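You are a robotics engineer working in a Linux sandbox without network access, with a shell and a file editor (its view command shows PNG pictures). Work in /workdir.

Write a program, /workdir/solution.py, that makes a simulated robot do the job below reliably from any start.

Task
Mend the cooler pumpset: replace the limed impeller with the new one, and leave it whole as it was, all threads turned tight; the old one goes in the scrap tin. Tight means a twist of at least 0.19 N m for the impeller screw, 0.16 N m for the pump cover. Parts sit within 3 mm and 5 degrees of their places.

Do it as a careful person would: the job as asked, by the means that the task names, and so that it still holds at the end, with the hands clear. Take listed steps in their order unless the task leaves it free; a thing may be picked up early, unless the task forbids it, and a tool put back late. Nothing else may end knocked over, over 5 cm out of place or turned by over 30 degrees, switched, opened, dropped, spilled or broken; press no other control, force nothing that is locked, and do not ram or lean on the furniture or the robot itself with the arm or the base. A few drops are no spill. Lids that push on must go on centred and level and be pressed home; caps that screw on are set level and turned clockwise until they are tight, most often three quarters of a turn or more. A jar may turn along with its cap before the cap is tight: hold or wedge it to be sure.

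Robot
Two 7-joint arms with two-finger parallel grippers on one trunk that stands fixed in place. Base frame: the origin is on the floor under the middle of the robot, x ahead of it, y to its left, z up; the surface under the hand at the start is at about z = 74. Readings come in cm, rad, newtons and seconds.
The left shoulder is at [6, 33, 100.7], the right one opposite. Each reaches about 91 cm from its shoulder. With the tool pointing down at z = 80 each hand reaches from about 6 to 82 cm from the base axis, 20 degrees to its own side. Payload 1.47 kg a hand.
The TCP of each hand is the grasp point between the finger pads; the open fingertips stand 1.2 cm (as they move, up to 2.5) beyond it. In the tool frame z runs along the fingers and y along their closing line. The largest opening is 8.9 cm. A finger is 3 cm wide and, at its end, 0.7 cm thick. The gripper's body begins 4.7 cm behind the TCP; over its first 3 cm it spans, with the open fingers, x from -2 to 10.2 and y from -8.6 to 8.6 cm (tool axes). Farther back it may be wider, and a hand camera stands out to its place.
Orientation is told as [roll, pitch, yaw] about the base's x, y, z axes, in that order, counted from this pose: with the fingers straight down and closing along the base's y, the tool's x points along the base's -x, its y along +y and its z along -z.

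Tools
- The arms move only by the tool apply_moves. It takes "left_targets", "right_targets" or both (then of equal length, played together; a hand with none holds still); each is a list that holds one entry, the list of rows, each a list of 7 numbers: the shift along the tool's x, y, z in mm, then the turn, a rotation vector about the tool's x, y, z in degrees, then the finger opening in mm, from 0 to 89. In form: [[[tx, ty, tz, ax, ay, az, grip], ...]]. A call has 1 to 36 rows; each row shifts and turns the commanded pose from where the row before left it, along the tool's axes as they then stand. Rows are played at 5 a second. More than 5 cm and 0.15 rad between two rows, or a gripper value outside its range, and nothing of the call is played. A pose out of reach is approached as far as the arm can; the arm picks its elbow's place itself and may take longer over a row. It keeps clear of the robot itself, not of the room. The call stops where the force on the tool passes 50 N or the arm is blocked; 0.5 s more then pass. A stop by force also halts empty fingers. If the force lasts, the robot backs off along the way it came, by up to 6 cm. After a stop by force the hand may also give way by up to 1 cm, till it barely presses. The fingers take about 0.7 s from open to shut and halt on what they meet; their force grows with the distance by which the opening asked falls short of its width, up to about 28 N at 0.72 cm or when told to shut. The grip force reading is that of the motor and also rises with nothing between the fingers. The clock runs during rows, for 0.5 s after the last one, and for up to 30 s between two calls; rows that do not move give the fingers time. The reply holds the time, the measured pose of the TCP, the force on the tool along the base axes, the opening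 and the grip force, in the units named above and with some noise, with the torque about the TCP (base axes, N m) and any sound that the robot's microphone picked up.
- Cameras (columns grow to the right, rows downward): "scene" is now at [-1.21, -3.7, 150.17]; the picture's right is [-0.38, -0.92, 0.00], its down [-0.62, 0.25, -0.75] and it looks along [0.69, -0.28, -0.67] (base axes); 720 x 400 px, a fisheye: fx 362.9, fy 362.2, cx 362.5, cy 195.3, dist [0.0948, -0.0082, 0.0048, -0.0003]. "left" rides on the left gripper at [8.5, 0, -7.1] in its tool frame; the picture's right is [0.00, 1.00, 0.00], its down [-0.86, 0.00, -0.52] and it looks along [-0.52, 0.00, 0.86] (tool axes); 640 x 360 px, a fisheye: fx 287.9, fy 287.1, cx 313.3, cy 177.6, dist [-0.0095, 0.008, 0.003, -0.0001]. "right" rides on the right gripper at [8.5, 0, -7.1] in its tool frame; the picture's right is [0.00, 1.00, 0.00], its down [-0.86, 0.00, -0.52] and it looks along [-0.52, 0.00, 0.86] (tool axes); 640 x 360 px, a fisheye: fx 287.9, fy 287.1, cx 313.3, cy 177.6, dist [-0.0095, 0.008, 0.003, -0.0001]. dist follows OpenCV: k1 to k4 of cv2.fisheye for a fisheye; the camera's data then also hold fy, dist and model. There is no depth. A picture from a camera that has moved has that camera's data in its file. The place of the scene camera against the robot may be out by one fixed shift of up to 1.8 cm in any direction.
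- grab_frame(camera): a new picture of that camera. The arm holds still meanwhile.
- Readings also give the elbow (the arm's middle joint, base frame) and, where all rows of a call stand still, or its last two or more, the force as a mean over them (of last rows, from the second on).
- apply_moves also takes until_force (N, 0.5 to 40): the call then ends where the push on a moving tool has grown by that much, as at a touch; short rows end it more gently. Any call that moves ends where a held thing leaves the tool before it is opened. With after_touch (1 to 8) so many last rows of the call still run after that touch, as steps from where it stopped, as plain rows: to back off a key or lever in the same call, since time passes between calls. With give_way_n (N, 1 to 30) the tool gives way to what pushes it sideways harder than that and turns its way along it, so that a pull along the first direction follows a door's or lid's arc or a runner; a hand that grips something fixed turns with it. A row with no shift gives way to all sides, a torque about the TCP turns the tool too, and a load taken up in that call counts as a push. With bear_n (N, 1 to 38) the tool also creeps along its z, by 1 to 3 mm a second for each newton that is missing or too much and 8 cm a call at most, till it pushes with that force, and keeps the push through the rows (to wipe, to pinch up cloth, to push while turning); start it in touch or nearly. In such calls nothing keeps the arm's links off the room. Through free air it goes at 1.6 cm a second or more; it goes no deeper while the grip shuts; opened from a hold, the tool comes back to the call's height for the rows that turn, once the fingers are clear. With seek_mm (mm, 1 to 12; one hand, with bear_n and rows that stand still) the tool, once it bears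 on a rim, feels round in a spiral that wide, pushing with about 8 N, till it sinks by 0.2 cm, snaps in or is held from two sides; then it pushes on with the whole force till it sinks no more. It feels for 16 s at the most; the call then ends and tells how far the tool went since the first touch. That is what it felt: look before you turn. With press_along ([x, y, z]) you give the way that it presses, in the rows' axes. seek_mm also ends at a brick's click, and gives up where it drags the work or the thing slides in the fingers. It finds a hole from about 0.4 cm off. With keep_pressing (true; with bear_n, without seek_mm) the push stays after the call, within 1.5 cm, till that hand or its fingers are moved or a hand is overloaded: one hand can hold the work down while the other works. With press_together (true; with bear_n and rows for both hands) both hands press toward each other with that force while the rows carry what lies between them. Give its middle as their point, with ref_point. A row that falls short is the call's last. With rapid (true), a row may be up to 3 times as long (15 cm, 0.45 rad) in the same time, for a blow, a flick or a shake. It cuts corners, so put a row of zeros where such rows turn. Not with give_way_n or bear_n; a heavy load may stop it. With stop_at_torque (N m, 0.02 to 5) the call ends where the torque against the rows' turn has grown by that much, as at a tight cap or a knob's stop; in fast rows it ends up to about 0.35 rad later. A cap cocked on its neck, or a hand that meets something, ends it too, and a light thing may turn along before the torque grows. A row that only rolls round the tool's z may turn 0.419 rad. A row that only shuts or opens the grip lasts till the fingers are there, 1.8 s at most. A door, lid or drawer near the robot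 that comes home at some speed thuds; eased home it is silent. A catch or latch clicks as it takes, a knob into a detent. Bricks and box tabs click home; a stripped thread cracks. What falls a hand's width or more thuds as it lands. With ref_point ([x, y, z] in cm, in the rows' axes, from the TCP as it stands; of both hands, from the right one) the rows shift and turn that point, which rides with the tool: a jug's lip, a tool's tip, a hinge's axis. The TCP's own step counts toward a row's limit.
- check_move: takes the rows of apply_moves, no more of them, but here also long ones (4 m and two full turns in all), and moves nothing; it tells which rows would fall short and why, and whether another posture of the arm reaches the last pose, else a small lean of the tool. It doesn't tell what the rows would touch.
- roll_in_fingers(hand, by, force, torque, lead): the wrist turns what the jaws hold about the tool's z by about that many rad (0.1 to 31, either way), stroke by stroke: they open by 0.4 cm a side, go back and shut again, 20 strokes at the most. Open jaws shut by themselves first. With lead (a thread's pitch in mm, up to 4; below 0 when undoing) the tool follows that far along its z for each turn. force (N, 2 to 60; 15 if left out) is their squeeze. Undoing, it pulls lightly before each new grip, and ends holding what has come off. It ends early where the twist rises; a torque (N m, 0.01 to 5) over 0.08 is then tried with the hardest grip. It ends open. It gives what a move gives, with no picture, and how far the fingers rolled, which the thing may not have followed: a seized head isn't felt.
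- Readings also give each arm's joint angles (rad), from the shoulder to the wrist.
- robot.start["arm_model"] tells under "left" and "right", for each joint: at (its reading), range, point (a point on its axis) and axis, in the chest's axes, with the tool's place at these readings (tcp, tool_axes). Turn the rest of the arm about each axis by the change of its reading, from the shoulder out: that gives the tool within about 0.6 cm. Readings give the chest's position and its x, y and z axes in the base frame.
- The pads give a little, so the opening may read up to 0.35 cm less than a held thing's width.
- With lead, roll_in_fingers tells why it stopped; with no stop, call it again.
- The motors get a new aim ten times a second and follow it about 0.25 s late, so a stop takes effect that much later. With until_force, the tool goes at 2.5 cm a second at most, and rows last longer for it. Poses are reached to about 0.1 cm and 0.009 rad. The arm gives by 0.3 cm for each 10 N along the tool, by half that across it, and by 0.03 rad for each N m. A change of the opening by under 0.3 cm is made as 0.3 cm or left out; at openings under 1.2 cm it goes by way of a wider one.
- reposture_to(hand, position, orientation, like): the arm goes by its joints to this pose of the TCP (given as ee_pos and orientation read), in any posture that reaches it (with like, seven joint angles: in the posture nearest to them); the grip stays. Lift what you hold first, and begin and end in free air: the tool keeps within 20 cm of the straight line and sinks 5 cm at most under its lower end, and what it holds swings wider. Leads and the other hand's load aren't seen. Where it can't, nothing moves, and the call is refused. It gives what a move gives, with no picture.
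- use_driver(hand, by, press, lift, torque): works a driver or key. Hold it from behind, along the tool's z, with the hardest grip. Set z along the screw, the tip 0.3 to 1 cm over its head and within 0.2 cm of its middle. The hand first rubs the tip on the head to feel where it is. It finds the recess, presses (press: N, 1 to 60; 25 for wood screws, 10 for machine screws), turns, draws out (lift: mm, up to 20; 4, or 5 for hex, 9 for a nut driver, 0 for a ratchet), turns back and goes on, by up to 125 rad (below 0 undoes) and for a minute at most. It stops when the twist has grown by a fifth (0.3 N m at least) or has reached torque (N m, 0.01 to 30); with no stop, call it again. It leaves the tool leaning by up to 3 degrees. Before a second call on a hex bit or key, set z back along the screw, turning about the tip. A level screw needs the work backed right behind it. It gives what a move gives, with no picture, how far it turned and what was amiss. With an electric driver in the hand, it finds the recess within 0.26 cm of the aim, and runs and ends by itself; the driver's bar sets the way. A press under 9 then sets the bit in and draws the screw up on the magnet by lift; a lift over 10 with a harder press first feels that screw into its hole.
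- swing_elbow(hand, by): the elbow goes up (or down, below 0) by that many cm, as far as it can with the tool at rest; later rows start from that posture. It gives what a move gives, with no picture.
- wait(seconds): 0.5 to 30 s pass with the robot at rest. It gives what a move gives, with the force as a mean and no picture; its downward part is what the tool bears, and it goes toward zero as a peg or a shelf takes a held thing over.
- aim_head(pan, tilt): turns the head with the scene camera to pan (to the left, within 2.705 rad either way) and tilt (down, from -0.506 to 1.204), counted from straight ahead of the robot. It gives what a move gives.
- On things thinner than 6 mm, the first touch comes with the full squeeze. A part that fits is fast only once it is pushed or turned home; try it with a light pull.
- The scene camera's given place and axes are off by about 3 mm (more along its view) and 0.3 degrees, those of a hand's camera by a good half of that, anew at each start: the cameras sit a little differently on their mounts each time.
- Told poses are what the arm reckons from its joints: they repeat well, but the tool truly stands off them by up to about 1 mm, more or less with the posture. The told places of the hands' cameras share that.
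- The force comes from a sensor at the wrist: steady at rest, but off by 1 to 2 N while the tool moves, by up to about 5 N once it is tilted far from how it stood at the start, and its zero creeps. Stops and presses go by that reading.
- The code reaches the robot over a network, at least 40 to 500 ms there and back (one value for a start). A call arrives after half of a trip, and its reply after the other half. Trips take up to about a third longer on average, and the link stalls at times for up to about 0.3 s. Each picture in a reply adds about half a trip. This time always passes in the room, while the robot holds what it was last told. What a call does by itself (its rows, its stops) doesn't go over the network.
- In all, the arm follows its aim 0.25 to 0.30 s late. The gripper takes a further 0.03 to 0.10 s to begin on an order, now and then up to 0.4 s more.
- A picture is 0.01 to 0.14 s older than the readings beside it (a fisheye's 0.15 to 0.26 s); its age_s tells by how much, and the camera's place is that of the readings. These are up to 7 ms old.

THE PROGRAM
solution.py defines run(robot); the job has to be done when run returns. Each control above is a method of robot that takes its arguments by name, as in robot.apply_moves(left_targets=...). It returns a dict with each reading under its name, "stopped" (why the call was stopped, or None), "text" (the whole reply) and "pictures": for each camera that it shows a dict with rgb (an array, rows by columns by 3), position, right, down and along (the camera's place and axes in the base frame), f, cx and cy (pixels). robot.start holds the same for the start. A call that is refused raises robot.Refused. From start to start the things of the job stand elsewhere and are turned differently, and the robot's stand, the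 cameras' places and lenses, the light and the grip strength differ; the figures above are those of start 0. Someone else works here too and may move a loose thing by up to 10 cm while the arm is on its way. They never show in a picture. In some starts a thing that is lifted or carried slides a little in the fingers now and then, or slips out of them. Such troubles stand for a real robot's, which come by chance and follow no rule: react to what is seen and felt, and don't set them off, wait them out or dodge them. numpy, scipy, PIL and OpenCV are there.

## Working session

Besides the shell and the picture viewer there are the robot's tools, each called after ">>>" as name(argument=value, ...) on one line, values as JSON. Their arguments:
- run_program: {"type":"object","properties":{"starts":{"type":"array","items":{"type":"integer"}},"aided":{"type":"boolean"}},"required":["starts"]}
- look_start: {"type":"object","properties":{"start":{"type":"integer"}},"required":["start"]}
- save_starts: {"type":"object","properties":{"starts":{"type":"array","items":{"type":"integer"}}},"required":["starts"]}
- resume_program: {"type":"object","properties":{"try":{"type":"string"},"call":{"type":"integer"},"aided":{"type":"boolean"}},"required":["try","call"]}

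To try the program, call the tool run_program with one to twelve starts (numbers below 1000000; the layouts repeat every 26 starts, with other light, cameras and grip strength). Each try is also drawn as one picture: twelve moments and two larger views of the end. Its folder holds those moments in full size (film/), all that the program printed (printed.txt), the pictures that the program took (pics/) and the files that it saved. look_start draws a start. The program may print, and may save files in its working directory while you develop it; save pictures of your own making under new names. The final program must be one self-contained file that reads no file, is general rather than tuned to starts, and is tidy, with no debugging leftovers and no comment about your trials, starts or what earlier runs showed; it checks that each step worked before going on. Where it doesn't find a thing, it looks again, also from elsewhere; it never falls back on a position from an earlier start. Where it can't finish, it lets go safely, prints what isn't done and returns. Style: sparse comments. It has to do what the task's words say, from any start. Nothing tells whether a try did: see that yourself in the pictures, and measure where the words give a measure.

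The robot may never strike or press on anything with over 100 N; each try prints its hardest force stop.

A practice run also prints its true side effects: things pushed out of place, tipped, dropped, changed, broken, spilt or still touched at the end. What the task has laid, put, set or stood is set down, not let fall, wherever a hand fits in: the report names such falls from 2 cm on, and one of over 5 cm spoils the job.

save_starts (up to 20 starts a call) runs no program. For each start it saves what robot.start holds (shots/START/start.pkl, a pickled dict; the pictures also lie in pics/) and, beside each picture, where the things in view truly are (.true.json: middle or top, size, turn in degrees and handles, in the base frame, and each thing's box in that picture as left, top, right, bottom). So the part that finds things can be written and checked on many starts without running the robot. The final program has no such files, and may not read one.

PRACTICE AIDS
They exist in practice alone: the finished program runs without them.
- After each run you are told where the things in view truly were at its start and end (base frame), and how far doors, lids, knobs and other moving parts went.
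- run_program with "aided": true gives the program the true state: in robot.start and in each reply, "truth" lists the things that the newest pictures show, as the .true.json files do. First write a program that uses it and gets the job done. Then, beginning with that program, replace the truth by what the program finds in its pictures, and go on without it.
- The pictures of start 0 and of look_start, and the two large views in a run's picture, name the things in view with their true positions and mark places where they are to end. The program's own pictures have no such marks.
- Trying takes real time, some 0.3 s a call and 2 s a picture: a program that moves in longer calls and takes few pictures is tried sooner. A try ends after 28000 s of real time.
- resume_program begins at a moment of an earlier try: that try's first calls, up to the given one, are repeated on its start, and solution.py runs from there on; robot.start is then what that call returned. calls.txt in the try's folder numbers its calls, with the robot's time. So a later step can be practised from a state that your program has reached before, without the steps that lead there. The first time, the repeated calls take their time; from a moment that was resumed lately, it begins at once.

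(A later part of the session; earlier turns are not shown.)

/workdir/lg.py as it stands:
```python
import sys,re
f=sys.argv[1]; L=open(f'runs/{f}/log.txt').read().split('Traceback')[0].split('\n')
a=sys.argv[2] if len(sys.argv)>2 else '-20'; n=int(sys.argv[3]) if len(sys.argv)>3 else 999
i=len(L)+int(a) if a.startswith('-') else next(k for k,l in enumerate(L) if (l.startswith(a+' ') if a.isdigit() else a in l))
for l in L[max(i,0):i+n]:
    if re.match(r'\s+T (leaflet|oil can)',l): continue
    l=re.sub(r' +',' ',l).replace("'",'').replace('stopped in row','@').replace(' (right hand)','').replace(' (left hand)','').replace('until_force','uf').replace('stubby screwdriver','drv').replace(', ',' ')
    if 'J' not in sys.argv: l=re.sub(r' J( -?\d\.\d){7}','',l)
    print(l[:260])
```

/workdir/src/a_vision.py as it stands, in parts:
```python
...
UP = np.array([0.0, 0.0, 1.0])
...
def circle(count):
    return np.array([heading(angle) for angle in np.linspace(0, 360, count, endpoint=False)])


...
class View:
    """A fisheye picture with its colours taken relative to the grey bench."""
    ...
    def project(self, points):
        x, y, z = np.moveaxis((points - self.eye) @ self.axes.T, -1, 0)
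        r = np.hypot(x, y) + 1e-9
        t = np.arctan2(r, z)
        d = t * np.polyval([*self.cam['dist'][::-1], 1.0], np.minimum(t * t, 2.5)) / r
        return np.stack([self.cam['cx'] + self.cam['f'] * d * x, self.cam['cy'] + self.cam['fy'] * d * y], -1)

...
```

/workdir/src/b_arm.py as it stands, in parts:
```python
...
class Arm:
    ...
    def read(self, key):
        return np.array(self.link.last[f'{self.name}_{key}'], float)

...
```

View /workdir/v/a.png

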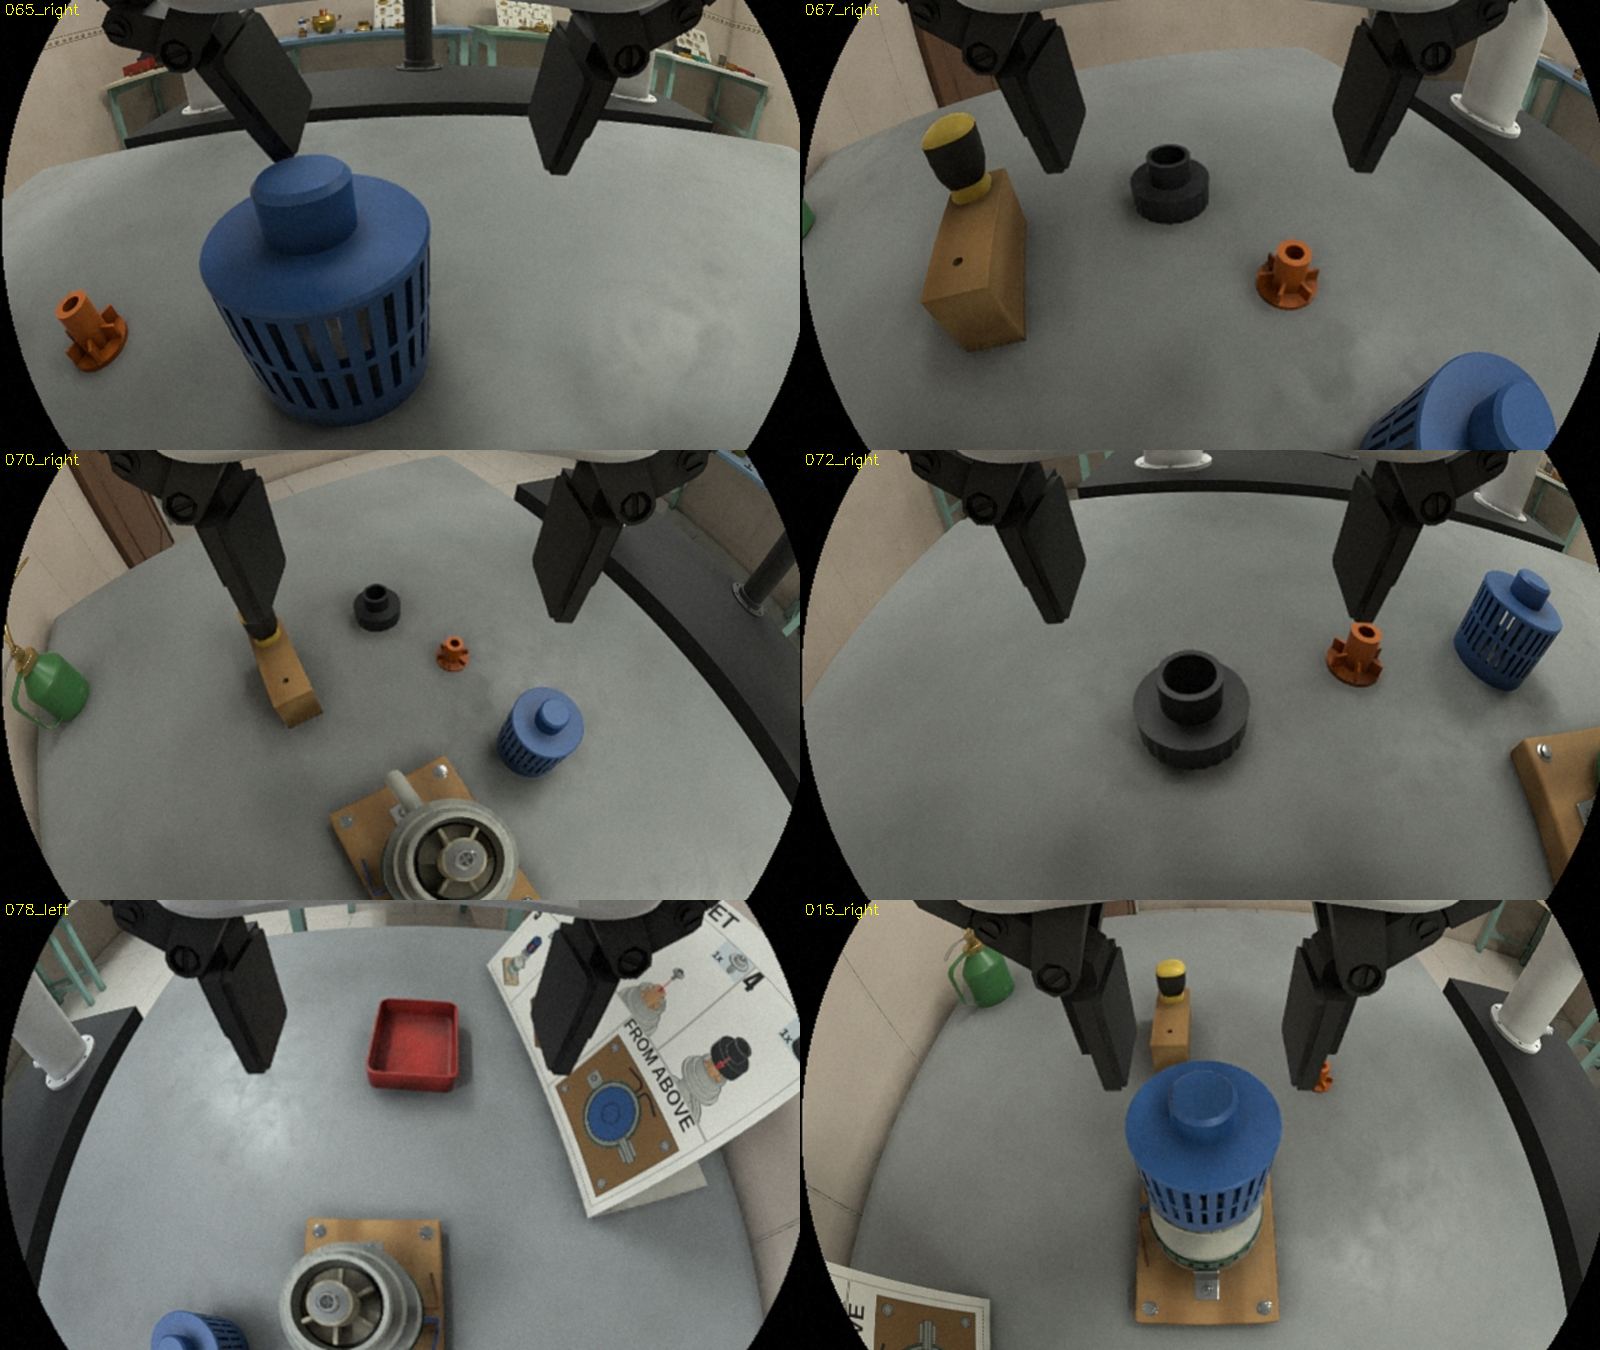

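```bash
cd /workdir; cat > ovl.py <<'EOF'
import sys,json,cv2,numpy as np
exec(open('src/a_vision.py').read())
def load(f):
    d=json.load(open(f[:-4]+'.json')); d['rgb']=cv2.imread(f)[...,::-1]; return d
if __name__=='__main__':
  pump=np.array([65,0,74.]); ims=[]
  for f in sys.argv[1:]:
    pic=load(f); v=View(pic); S=6
    c=v.project(pump+[0,-6,7]); x0,y0=int(c[0]-62),int(c[1]-62); x0=max(x0,0);y0=max(y0,0)
    im=cv2.resize(np.ascontiguousarray(pic['rgb'][y0:y0+124,x0:x0+124,::-1]),None,fx=S,fy=S,interpolation=cv2.INTER_CUBIC)
    def poly(P,col): cv2.polylines(im,[np.int32((v.project(np.array(P))-[x0,y0]+.5)*S)],True,col,1)
    for r,h in [(4.4,2.3),(4.4,6),(4.4,9),(3.4,12),(3.0,14),(2.6,16.5)]: poly(pump+h*UP+r*circle(40),(0,0,255))
    poly(pump+[[-6,-9,2.3],[6,-9,2.3],[6,9,2.3],[-6,9,2.3]],(0,255,0))
    poly(pump+[[2,-29,5],[6,-29,5],[6,-19,5],[2,-19,5]],(0,255,0))
    poly(pump+[[0,-3,11.5],[0,-7.5,11.5]],(255,0,0))
    ims.append(cv2.copyMakeBorder(im,0,744-im.shape[0],0,744-im.shape[1],0))
  cv2.imwrite('v/a.png',np.vstack([np.hstack(ims[:2]),np.hstack(ims[2:4])]))
EOF
P=runs/024_start2/pics; python3 ovl.py $P/084_scene.png $P/085_left.png $P/086_right.png $P/007_right.png
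```

```text
(no output)
```

View /workdir/v/a.png

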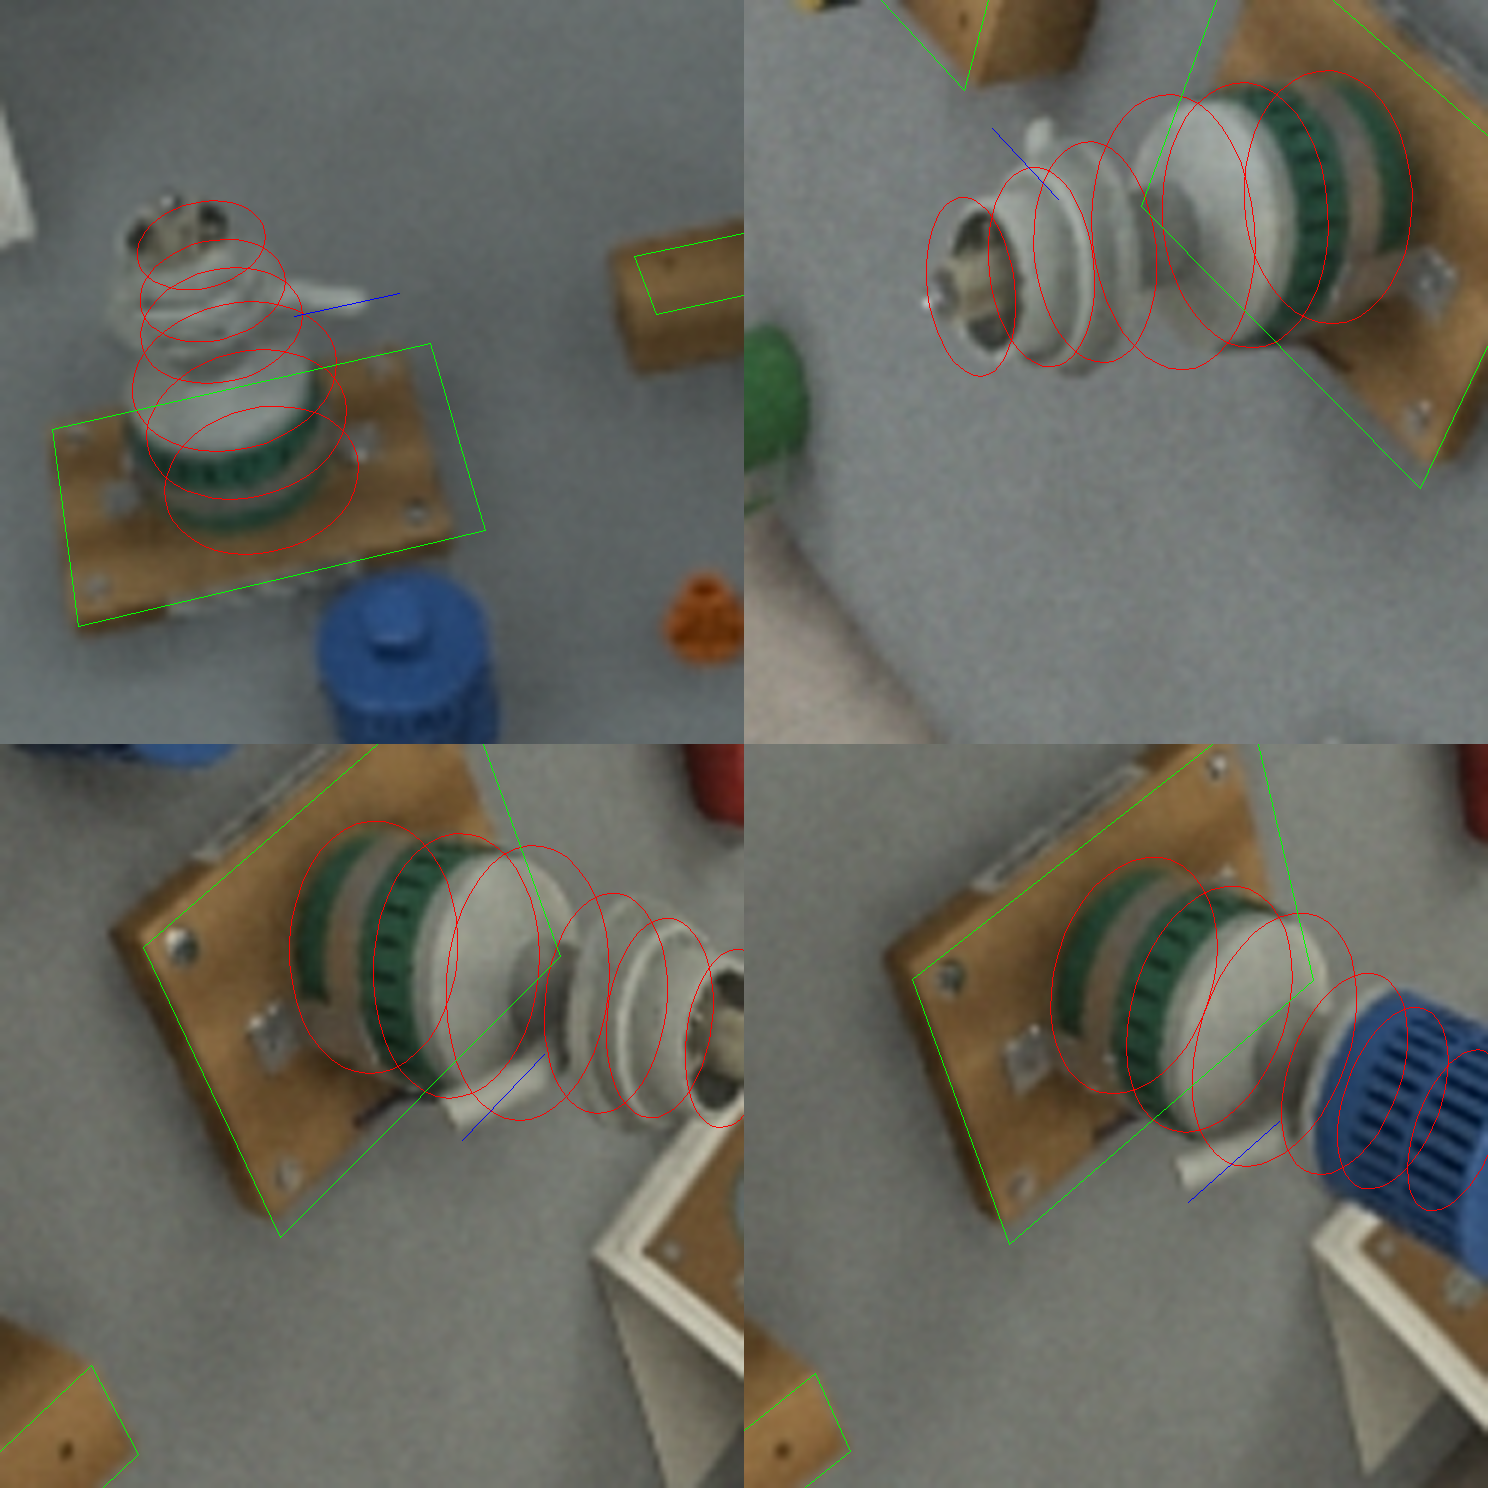

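```bash
cd /workdir; cat > ovl2.py <<'EOF'
from ovl import *
pump=np.array([65,0,74.]); ims=[]
for f,box in [('070_right',(0,0,330,200)),('015_right',(200,0,430,330)),('078_left',(200,0,450,130)),('067_right',(380,50,600,300)),('072_right',(0,0,130,160)),('086_right',None)]:
    pic=load(f'runs/024_start2/pics/{f}.png'); v=View(pic)
    if box is None:
        c=v.project(pump+[0,-6,7]); box=(int(c[0]-62),int(c[1]-62),int(c[0]+62),int(c[1]+62))
    if f=='070_right': box=(230,0,480,210)
    x0,y0,x1,y1=box; S=min(600/(x1-x0),600/(y1-y0))
    im=cv2.resize(np.ascontiguousarray(pic['rgb'][y0:y1,x0:x1,::-1]),None,fx=S,fy=S,interpolation=cv2.INTER_CUBIC)
    def poly(P,col):
        P=np.array(P); P=np.vstack([np.linspace(a,b,8) for a,b in zip(P,np.roll(P,-1,0))])
        cv2.polylines(im,[np.int32((v.project(np.array(P))-[x0,y0]+.5)*S)],True,col,1)
    for r,h in [(4.2,2.0),(4.2,8),(3.8,12.5),(2.5,16.6)]: poly(pump+h*UP+r*circle(40),(0,0,255))
    for z in (0,2.0): poly(pump+[[-5.5,-8.5,z],[5.5,-8.5,z],[5.5,8.5,z],[-5.5,8.5,z]],(0,255,0))
    for z in (0,5): poly(pump+[[2,-29,z],[6,-29,z],[6,-19,z],[2,-19,z]],(0,255,0))
    poly(pump+[[0,-3,12],[0,-6.7,12]],(255,0,0))
    ims.append(cv2.copyMakeBorder(im,0,601-im.shape[0],0,601-im.shape[1],0))
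cv2.imwrite('v/a.png',np.vstack([np.hstack(ims[:3]),np.hstack(ims[3:6])]))
EOF
python3 ovl2.py
```

```text
Traceback (most recent call last):
  File "/workdir/ovl2.py", line 9, in <module>
    im=cv2.resize(np.ascontiguousarray(pic['rgb'][y0:y1,x0:x1,::-1]),None,fx=S,fy=S,interpolation=cv2.INTER_CUBIC)
cv2.error: OpenCV(4.12.0) /io/opencv/modules/imgproc/src/resize.cpp:4208: error: (-215:Assertion failed) !ssize.empty() in function 'resize'
```

View /workdir/v/a.png

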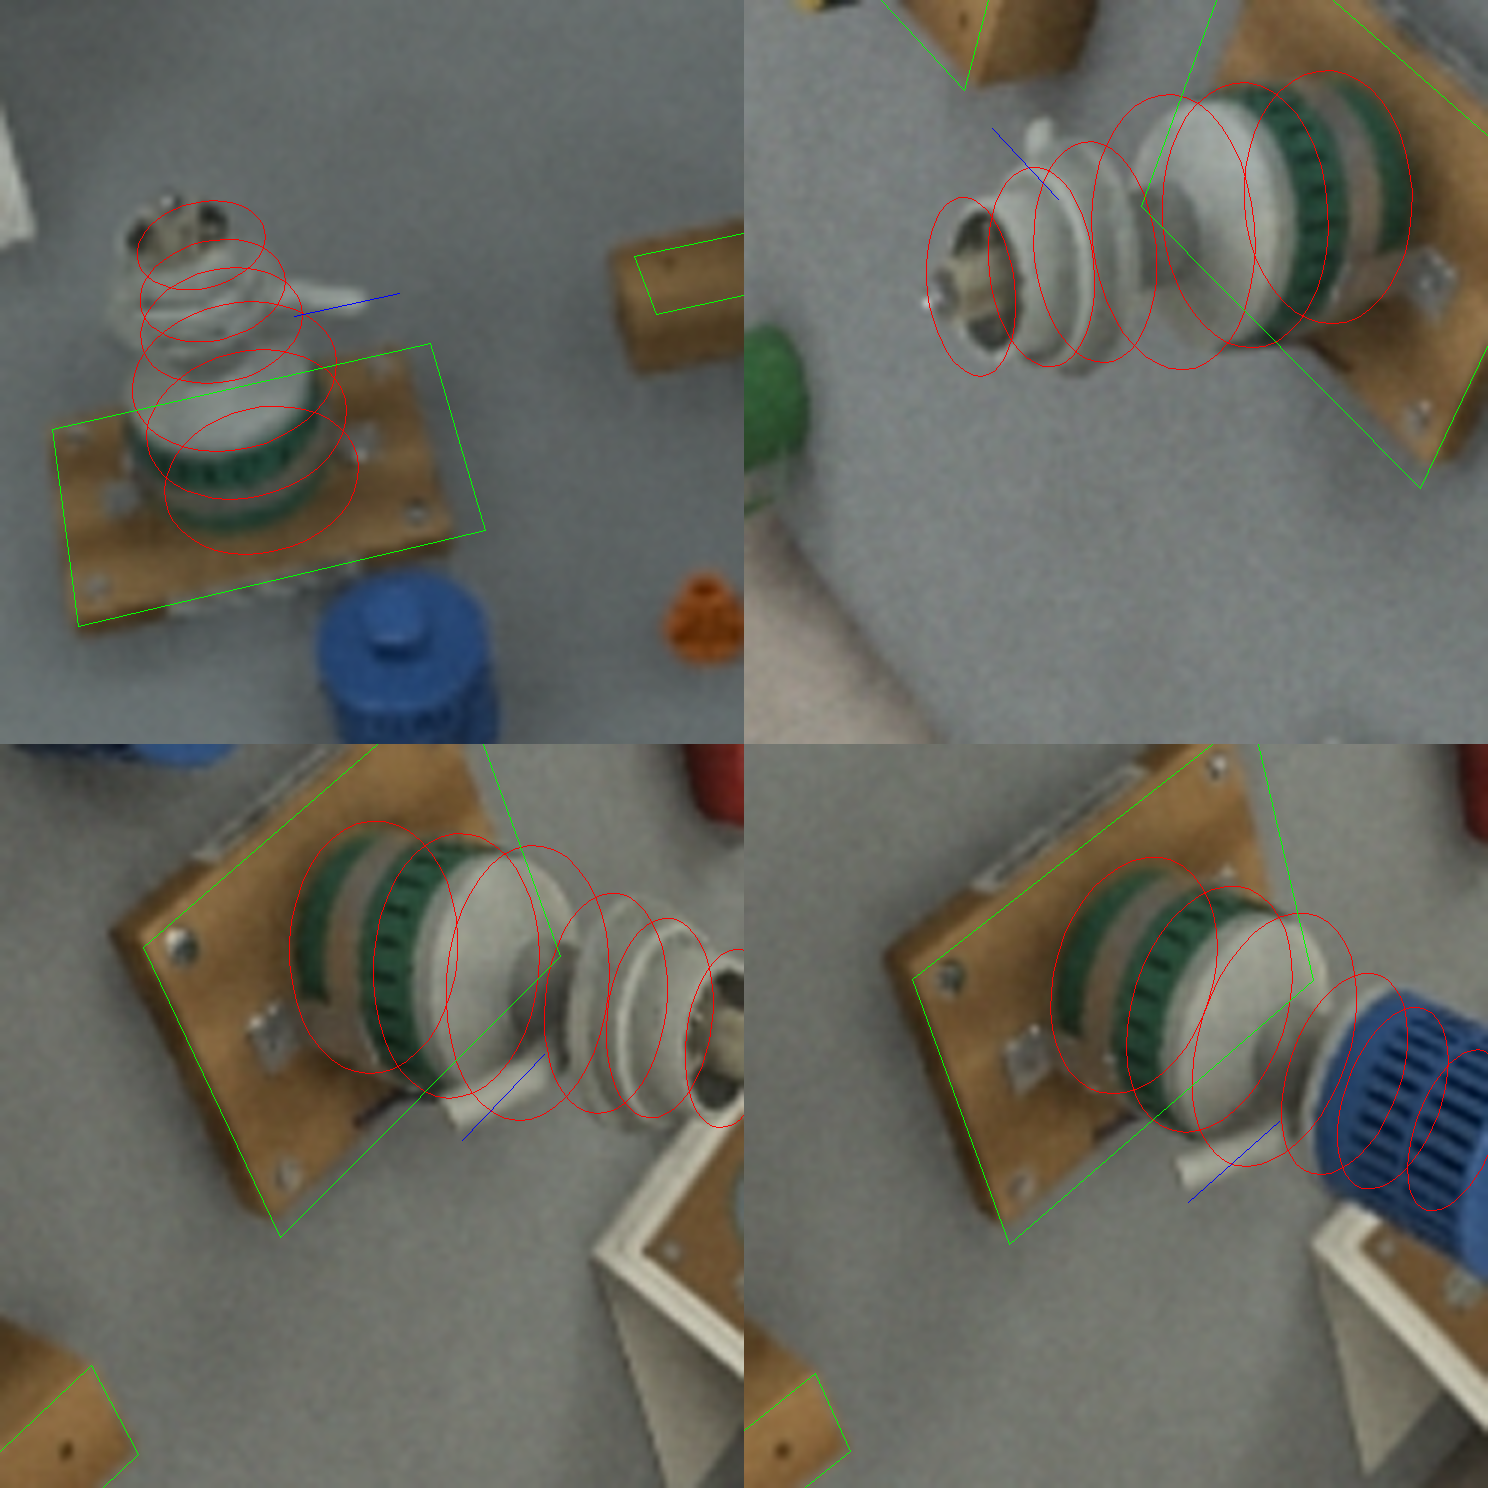

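```bash
cd /workdir; sed -i 's/x0,y0,x1,y1=box; S=/x0,y0,x1,y1=[max(b,0) for b in box]; S=/; s/,0,601-im.shape\[0\],0,601-im.shape\[1\],0)/,0,601-im.shape[0],0,601-im.shape[1],0)/; s/S=min(600\/(x1-x0),600\/(y1-y0))/S=min(500\/(x1-x0),500\/(y1-y0))/; s/601/501/g' ovl2.py; python3 ovl2.py && echo ok
```

```text
ok
```

View /workdir/v/a.png

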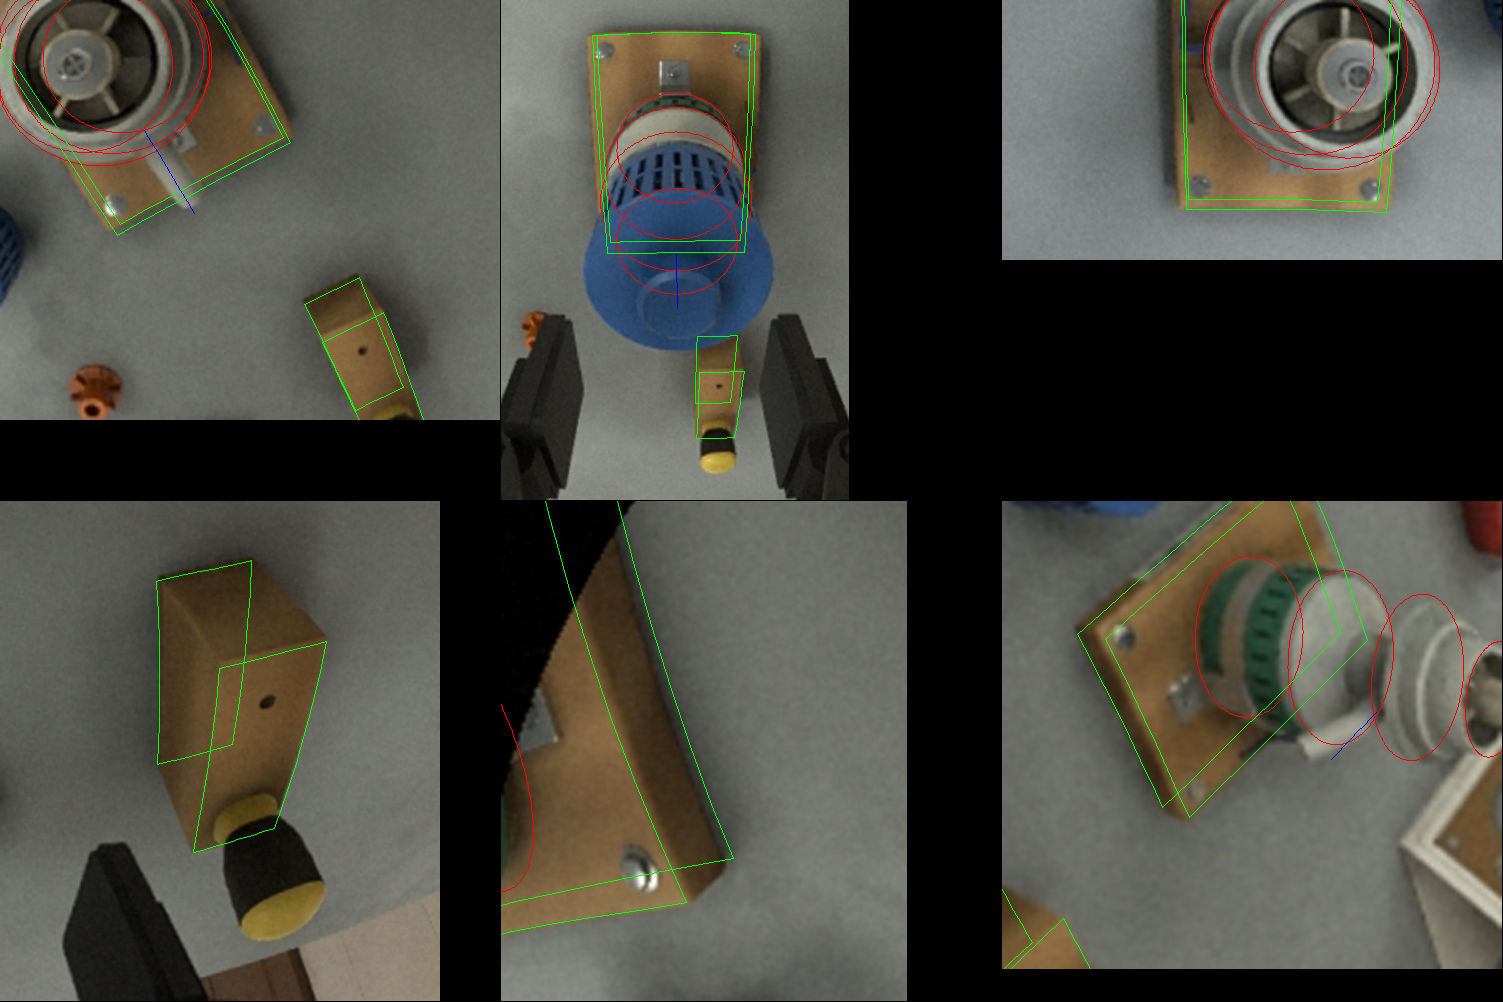

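```bash
cd /workdir; python3 lg.py 023_start347 136 18 J | cut -c1-250; echo; python3 lg.py 023_start338 203 5 J | cut -c1-330;  python3 lg.py 023_start338 328 3 J | cut -c1-330; python3 lg.py 023_start354 269 4 J | cut -c1-330; python3 lg.py 023_start359 116 8 J | cut -c1-300
```

```text
136 grab_frame {camera: left}
 >> find screwdriver [72.74 4.83 75.44] [71.55 -0.81 74.21] [0.27 0.95 0.17] 0.31
 >> across screwdriver 79.96 25.68 Pose(p=array([73.26 5.29 76.96]) yaw=np.float64(-105.6911386617802) tilt=array([19.25 -5.41 0. ])) 99.96 0.0
 >> route left None 0 [75. 7. 85.] [ 55. 54. 102.] [85 86 87 88 89 90 90 91 92 93 94 95 96 97 98 99 100 101 102]
137 t330.6 L r21 [54.91 54.03 102.05] [ -0.2 -0.1 -132.7] F [0.2 -0.5 -0.2] Tz 0.0 w 8.88 J -0.3 0.2 -0.1 1.7 0.0 1.3 0.4 
 >> route right None 0 [ 55. -54. 102.] [73. 5. 82.] [102 101 100 99 98 97 96 95 94 93 93 92 91 90 89 90 95 97 97 97 97 97 97]
138 t337.9 R r31 [73.13 5.36 82.06] [ -0.1 20.1 -105.9] F [-0.4 0.1 0.0] Tz 0.0 w 5.37 J 0.3 1.2 0.3 0.7 -0.0 1.0 -0.9 
139 t339.6 R r15 {uf: 3.0} [73.06 5.34 80.89] [ -0.6 19.6 -106.1] F [7.3 4.8 -2.1] Tz -0.01 w 5.37 J 0.3 1.2 0.3 0.7 -0.0 1.0 -0.9 @ 6: TOUCH
140 t340.9 R r12 {uf: 3.0} [72.94 5.32 80.73] [ -1.3 18.9 -106.4] F [15.2 8.6 -3.7] Tz 0.07 w 5.37 J 0.4 1.3 0.3 0.6 -0.0 1.1 -0.9 @ 3: TOUCH
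141 t343.5 R r11 {uf: 3.0} [72.72 3.6 80.07] [ -5.5 12.6 -122. ] F [125.9 89.7 -40.6] Tz -2.62 w 5.37 J 0.4 1.3 0.3 0.5 -0.0 1.2 -0.6 @ 2: TOUCH
142 t344.2 R r9 {uf: 3.0} [72.77 2.08 80.36] [ -3.6 8.2 -131.3] F [128.5 60.4 -38.3] Tz -2.32 w 5.37 J 0.4 1.4 0.2 0.3 -0.1 1.3 -0.4 @ 1: the arm was blocked (hand on something outside) stops so far: 1
 >> TROUBLE the fingers met something above the fallen screwdriver
 >> route right None 2 [73. 5. 80.] [ 55. -54. 102.] [95 97 97 97 97 97 97 95 90 89 89 90 91 92 92 93 94 95 96 97 98 99 100 101 102]
143 t345.2 R r32 [72.66 2.35 80.35] [ -5.1 8.9 -130.7] F [130.0 63.2 -42.4] Tz -1.95 w 5.37 J 0.4 1.4 0.2 0.4 -0.1 1.3 -0.4 right hand out of reach approached as far as the arm can: row 1 (row 1: the arm is stretched; short by 2.0 cm and 0.017 rad) s
 >> TROUBLE the right arm did not get where it should
 >> route right None 2 [73. 2. 80.] [ 55. -54. 102.] [97 97 98 97 97 97 96 90 88 88 89 90 91 92 93 94 95 96 97 98 99 100 101 102]
144 t346.8 R r32 [72.61 2.88 80.46] [ -6.9 11.2 -129.4] F [117.9 24.6 38.0] Tz 0.4 w 5.37 J 0.4 1.3 0.2 0.4 0.0 1.3 -0.5 @ 5: the arm was blocked (hand on something outside) stops so far: 2
 >> TROUBLE the right arm did not get where it should

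203 t511.4 R r10 [23.38 -40.15 84.62] [ 0.1 -0.1 133. ] F [-0.2 -0.1 -0.2] Tz 0.01 w 8.88 J -0.0 -1.1 -0.5 3.1 -0.5 1.1 0.8 
204 grab_frame {camera: right}
 >> route right None 0 [ 23. -40. 85.] [ 18. -39. 85.] [84 84 84 84 84 84 84 84]
205 t513.5 R r10 [18.08 -39.44 84.61] [-0.1 0. 83.9] F [-0.1 -0.2 -0.2] Tz 0.01 w 8.88 J 0.3 -2.0 -1.0 3.2 -0.9 2.0 2.0 right hand out of reach approached as far as the arm can: row 6 (row 6: the arm would meet the robots body; short by 0.0 cm and 0.192 rad)
 >> TROUBLE the right arm did not get where it should
328 t827.5 L r36 [21.02 -21.36 84.92] [ 0.1 0.1 -18.7] F [0.4 -0.8 -0.1] Tz -0.01 w 8.88 J 0.6 0.6 0.9 1.8 -0.6 1.0 -1.8 
329 t828.5 L r3 [19.57 -21.98 84.73] [ -0.1 0.1 -21.8] F [-0.4 -0.6 0.3] Tz -0.01 w 8.88 J 0.6 0.6 0.9 1.8 -0.6 1.0 -1.8 left hand out of reach approached as far as the arm can: row 1 (row 1: the arm would meet the other arm; short by 1.5 cm and 0.052 rad)
 >> TROUBLE the left arm did not get where it should
269 grab_frame {camera: left}
 >> route left None 0 [19. 29. 85.] [24. 30. 85.] [84 84 84 84 84 84 84 84]
270 t676.9 L r10 [19.04 29.24 84.52] [ 0. -0.3 51.1] F [-0.2 0.6 0.2] Tz 0.01 w 8.88 J 1.1 -2.0 -1.0 3.2 -1.0 2.0 -1.1 left hand out of reach approached as far as the arm can: row 2 (row 2: the arm would meet the robots body; short by 0.0 cm and 0.227 rad)
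 >> TROUBLE the left arm did not get where it should
116 grab_frame {camera: right}
 >> find limed impeller [57.51 -4.98 76. ] [59.72 -5.51 75.85] [-0.36 -0.86 -0.35] 0.56
 >> across limed impeller 110.61 21.39 Pose(p=array([59.2  -6.76 76.53]) yaw=np.float64(-112.55452183192546) tilt=array([ 60.03 -24.93 0. ])) -45.61 0.0
 >> route right None 0 [53. -9. 90.] [59. -7. 82.] [97 97 97 97 97 97 98 99 100 100 100 100 100 100 100 100 100 100]
117 t371.2 R r36 [59.33 -6.61 89.48] [ 9.8 66.7 -104.3] F [-1.8 1.1 2.1] Tz 0.01 w 5.64 J 0.2 0.3 0.1 2.2 1.9 0.8 -2.5 @ 36: the force on the tool passed its limit at 51 N (the readings are from after the stop) stops so far: 1 the hardest at 51 N
 >> TROUBLE the right arm did not get where it should
 >> route right None 0 [59. -7. 89.] [57. -4. 85.] [96 96 96 96 96 96 96 96 96 96 96 96]
118 t378.1 R r31 [57.13 -3.89 85.57] [ -0.2 0.7 -48.5] F [-0.2 0.6 -0.2] Tz 0.02 w 8.87 J 0.5 0.5 0.0 1.7 -0.0 1.0 -1.8 stops so far: 1 the hardest at 51 N
```

```bash
cd /workdir; for d in runs/022_*; do python3 ev.py $(basename $d) - 400 | grep -A3 "across 180\|across 133" | grep -v "^--" | cut -c1-110 | head -14; done | head -60; python3 lg.py 023_start354 155 22 | cut -c1-200
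```

```text
155 t400.5 L r1 [64.99 5.03 94.76] [ -0.1 0. -55.3] F [0.2 -0.2 0.5] Tz 0.01 w 0.0 
 >> top new impeller -0.03
 >> STEP fit_screw
 >> plan limed impeller 3.88 Pose(p=array([53.79 12.48 78.15]) yaw=np.float64(246.76541140123265) tilt=array([ 0. -0. 0.]))
 >> route left None 0 [65. 5. 95.] [54. 12. 84.] [97 97 97 97 97 97 97 97 96 94]
156 t404.7 L r17 [53.79 12.46 84.11] [ 0.2 0.1 -113. ] F [0.1 -0.1 0.8] Tz 0.01 w 4.0 
157 grab_frame {camera: left}
 >> sight limed impeller [53.9 12.42 74. ] 1.0
158 t405.9 L r2 [53.9 12.47 80.32] [ 0.2 0.1 -113. ] F [0.2 0.0 0.5] Tz 0.0 w 4.0 
159 t407.4 L r5 {uf: 5.0} [53.87 12.45 78.15] [ 0.1 0.1 -113. ] F [0.1 0.1 0.6] Tz 0.01 w 4.0 
160 t408.4 L r1 [53.87 12.45 78.15] [ 0.1 0.1 -113.5] F [0.0 0.0 0.7] Tz 0.01 w 1.76 
 T limed impeller [53.8 12.4 75.4] tilt 0 yaw 87.0 rel [-0.08 -0.05 2.75]
 >> route left limed impeller 0 [54. 12. 78.] [52. -8. 81.] [88 88 90 92 90 90 90 90 90 88 88]
161 t413.5 L r22 [51.95 -7.99 81.11] [ 0. 0. -116.8] F [0.0 -0.1 0.5] Tz 0.01 w 1.76 
 T limed impeller [51.9 -8.0 78.4] tilt 0 yaw 83.0 rel [-0.03 -0.04 2.71]
162 t416.5 L r15 {uf: 2.5} [52.04 -8.04 78.15] [ 0. 0. -116.8] F [0.2 0.1 0.9] Tz 0.0 w 1.76 @ 12: TOUCH
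 T limed impeller [52.0 -8.0 75.4] tilt 0 yaw 84.0 rel [ 0.02 -0.05 2.75]
 >> put limed impeller [52. -8. 74.] 0.0
163 t417.9 L r3 [52.03 -8.02 81.1] [ 0. 0. -116.8] F [0.2 0.1 0.7] Tz 0.0 w 3.4 
 >> route left None 0 [52. -8. 81.] [52. -8. 84.] [85 85 85 85 85 85 85 85 85]
164 t421.0 L r12 [51.95 -7.96 84.17] [ 0. -0.2 93.3] F [0.1 0.0 0.7] Tz 0.01 w 2.2 
165 grab_frame {camera: left}
```

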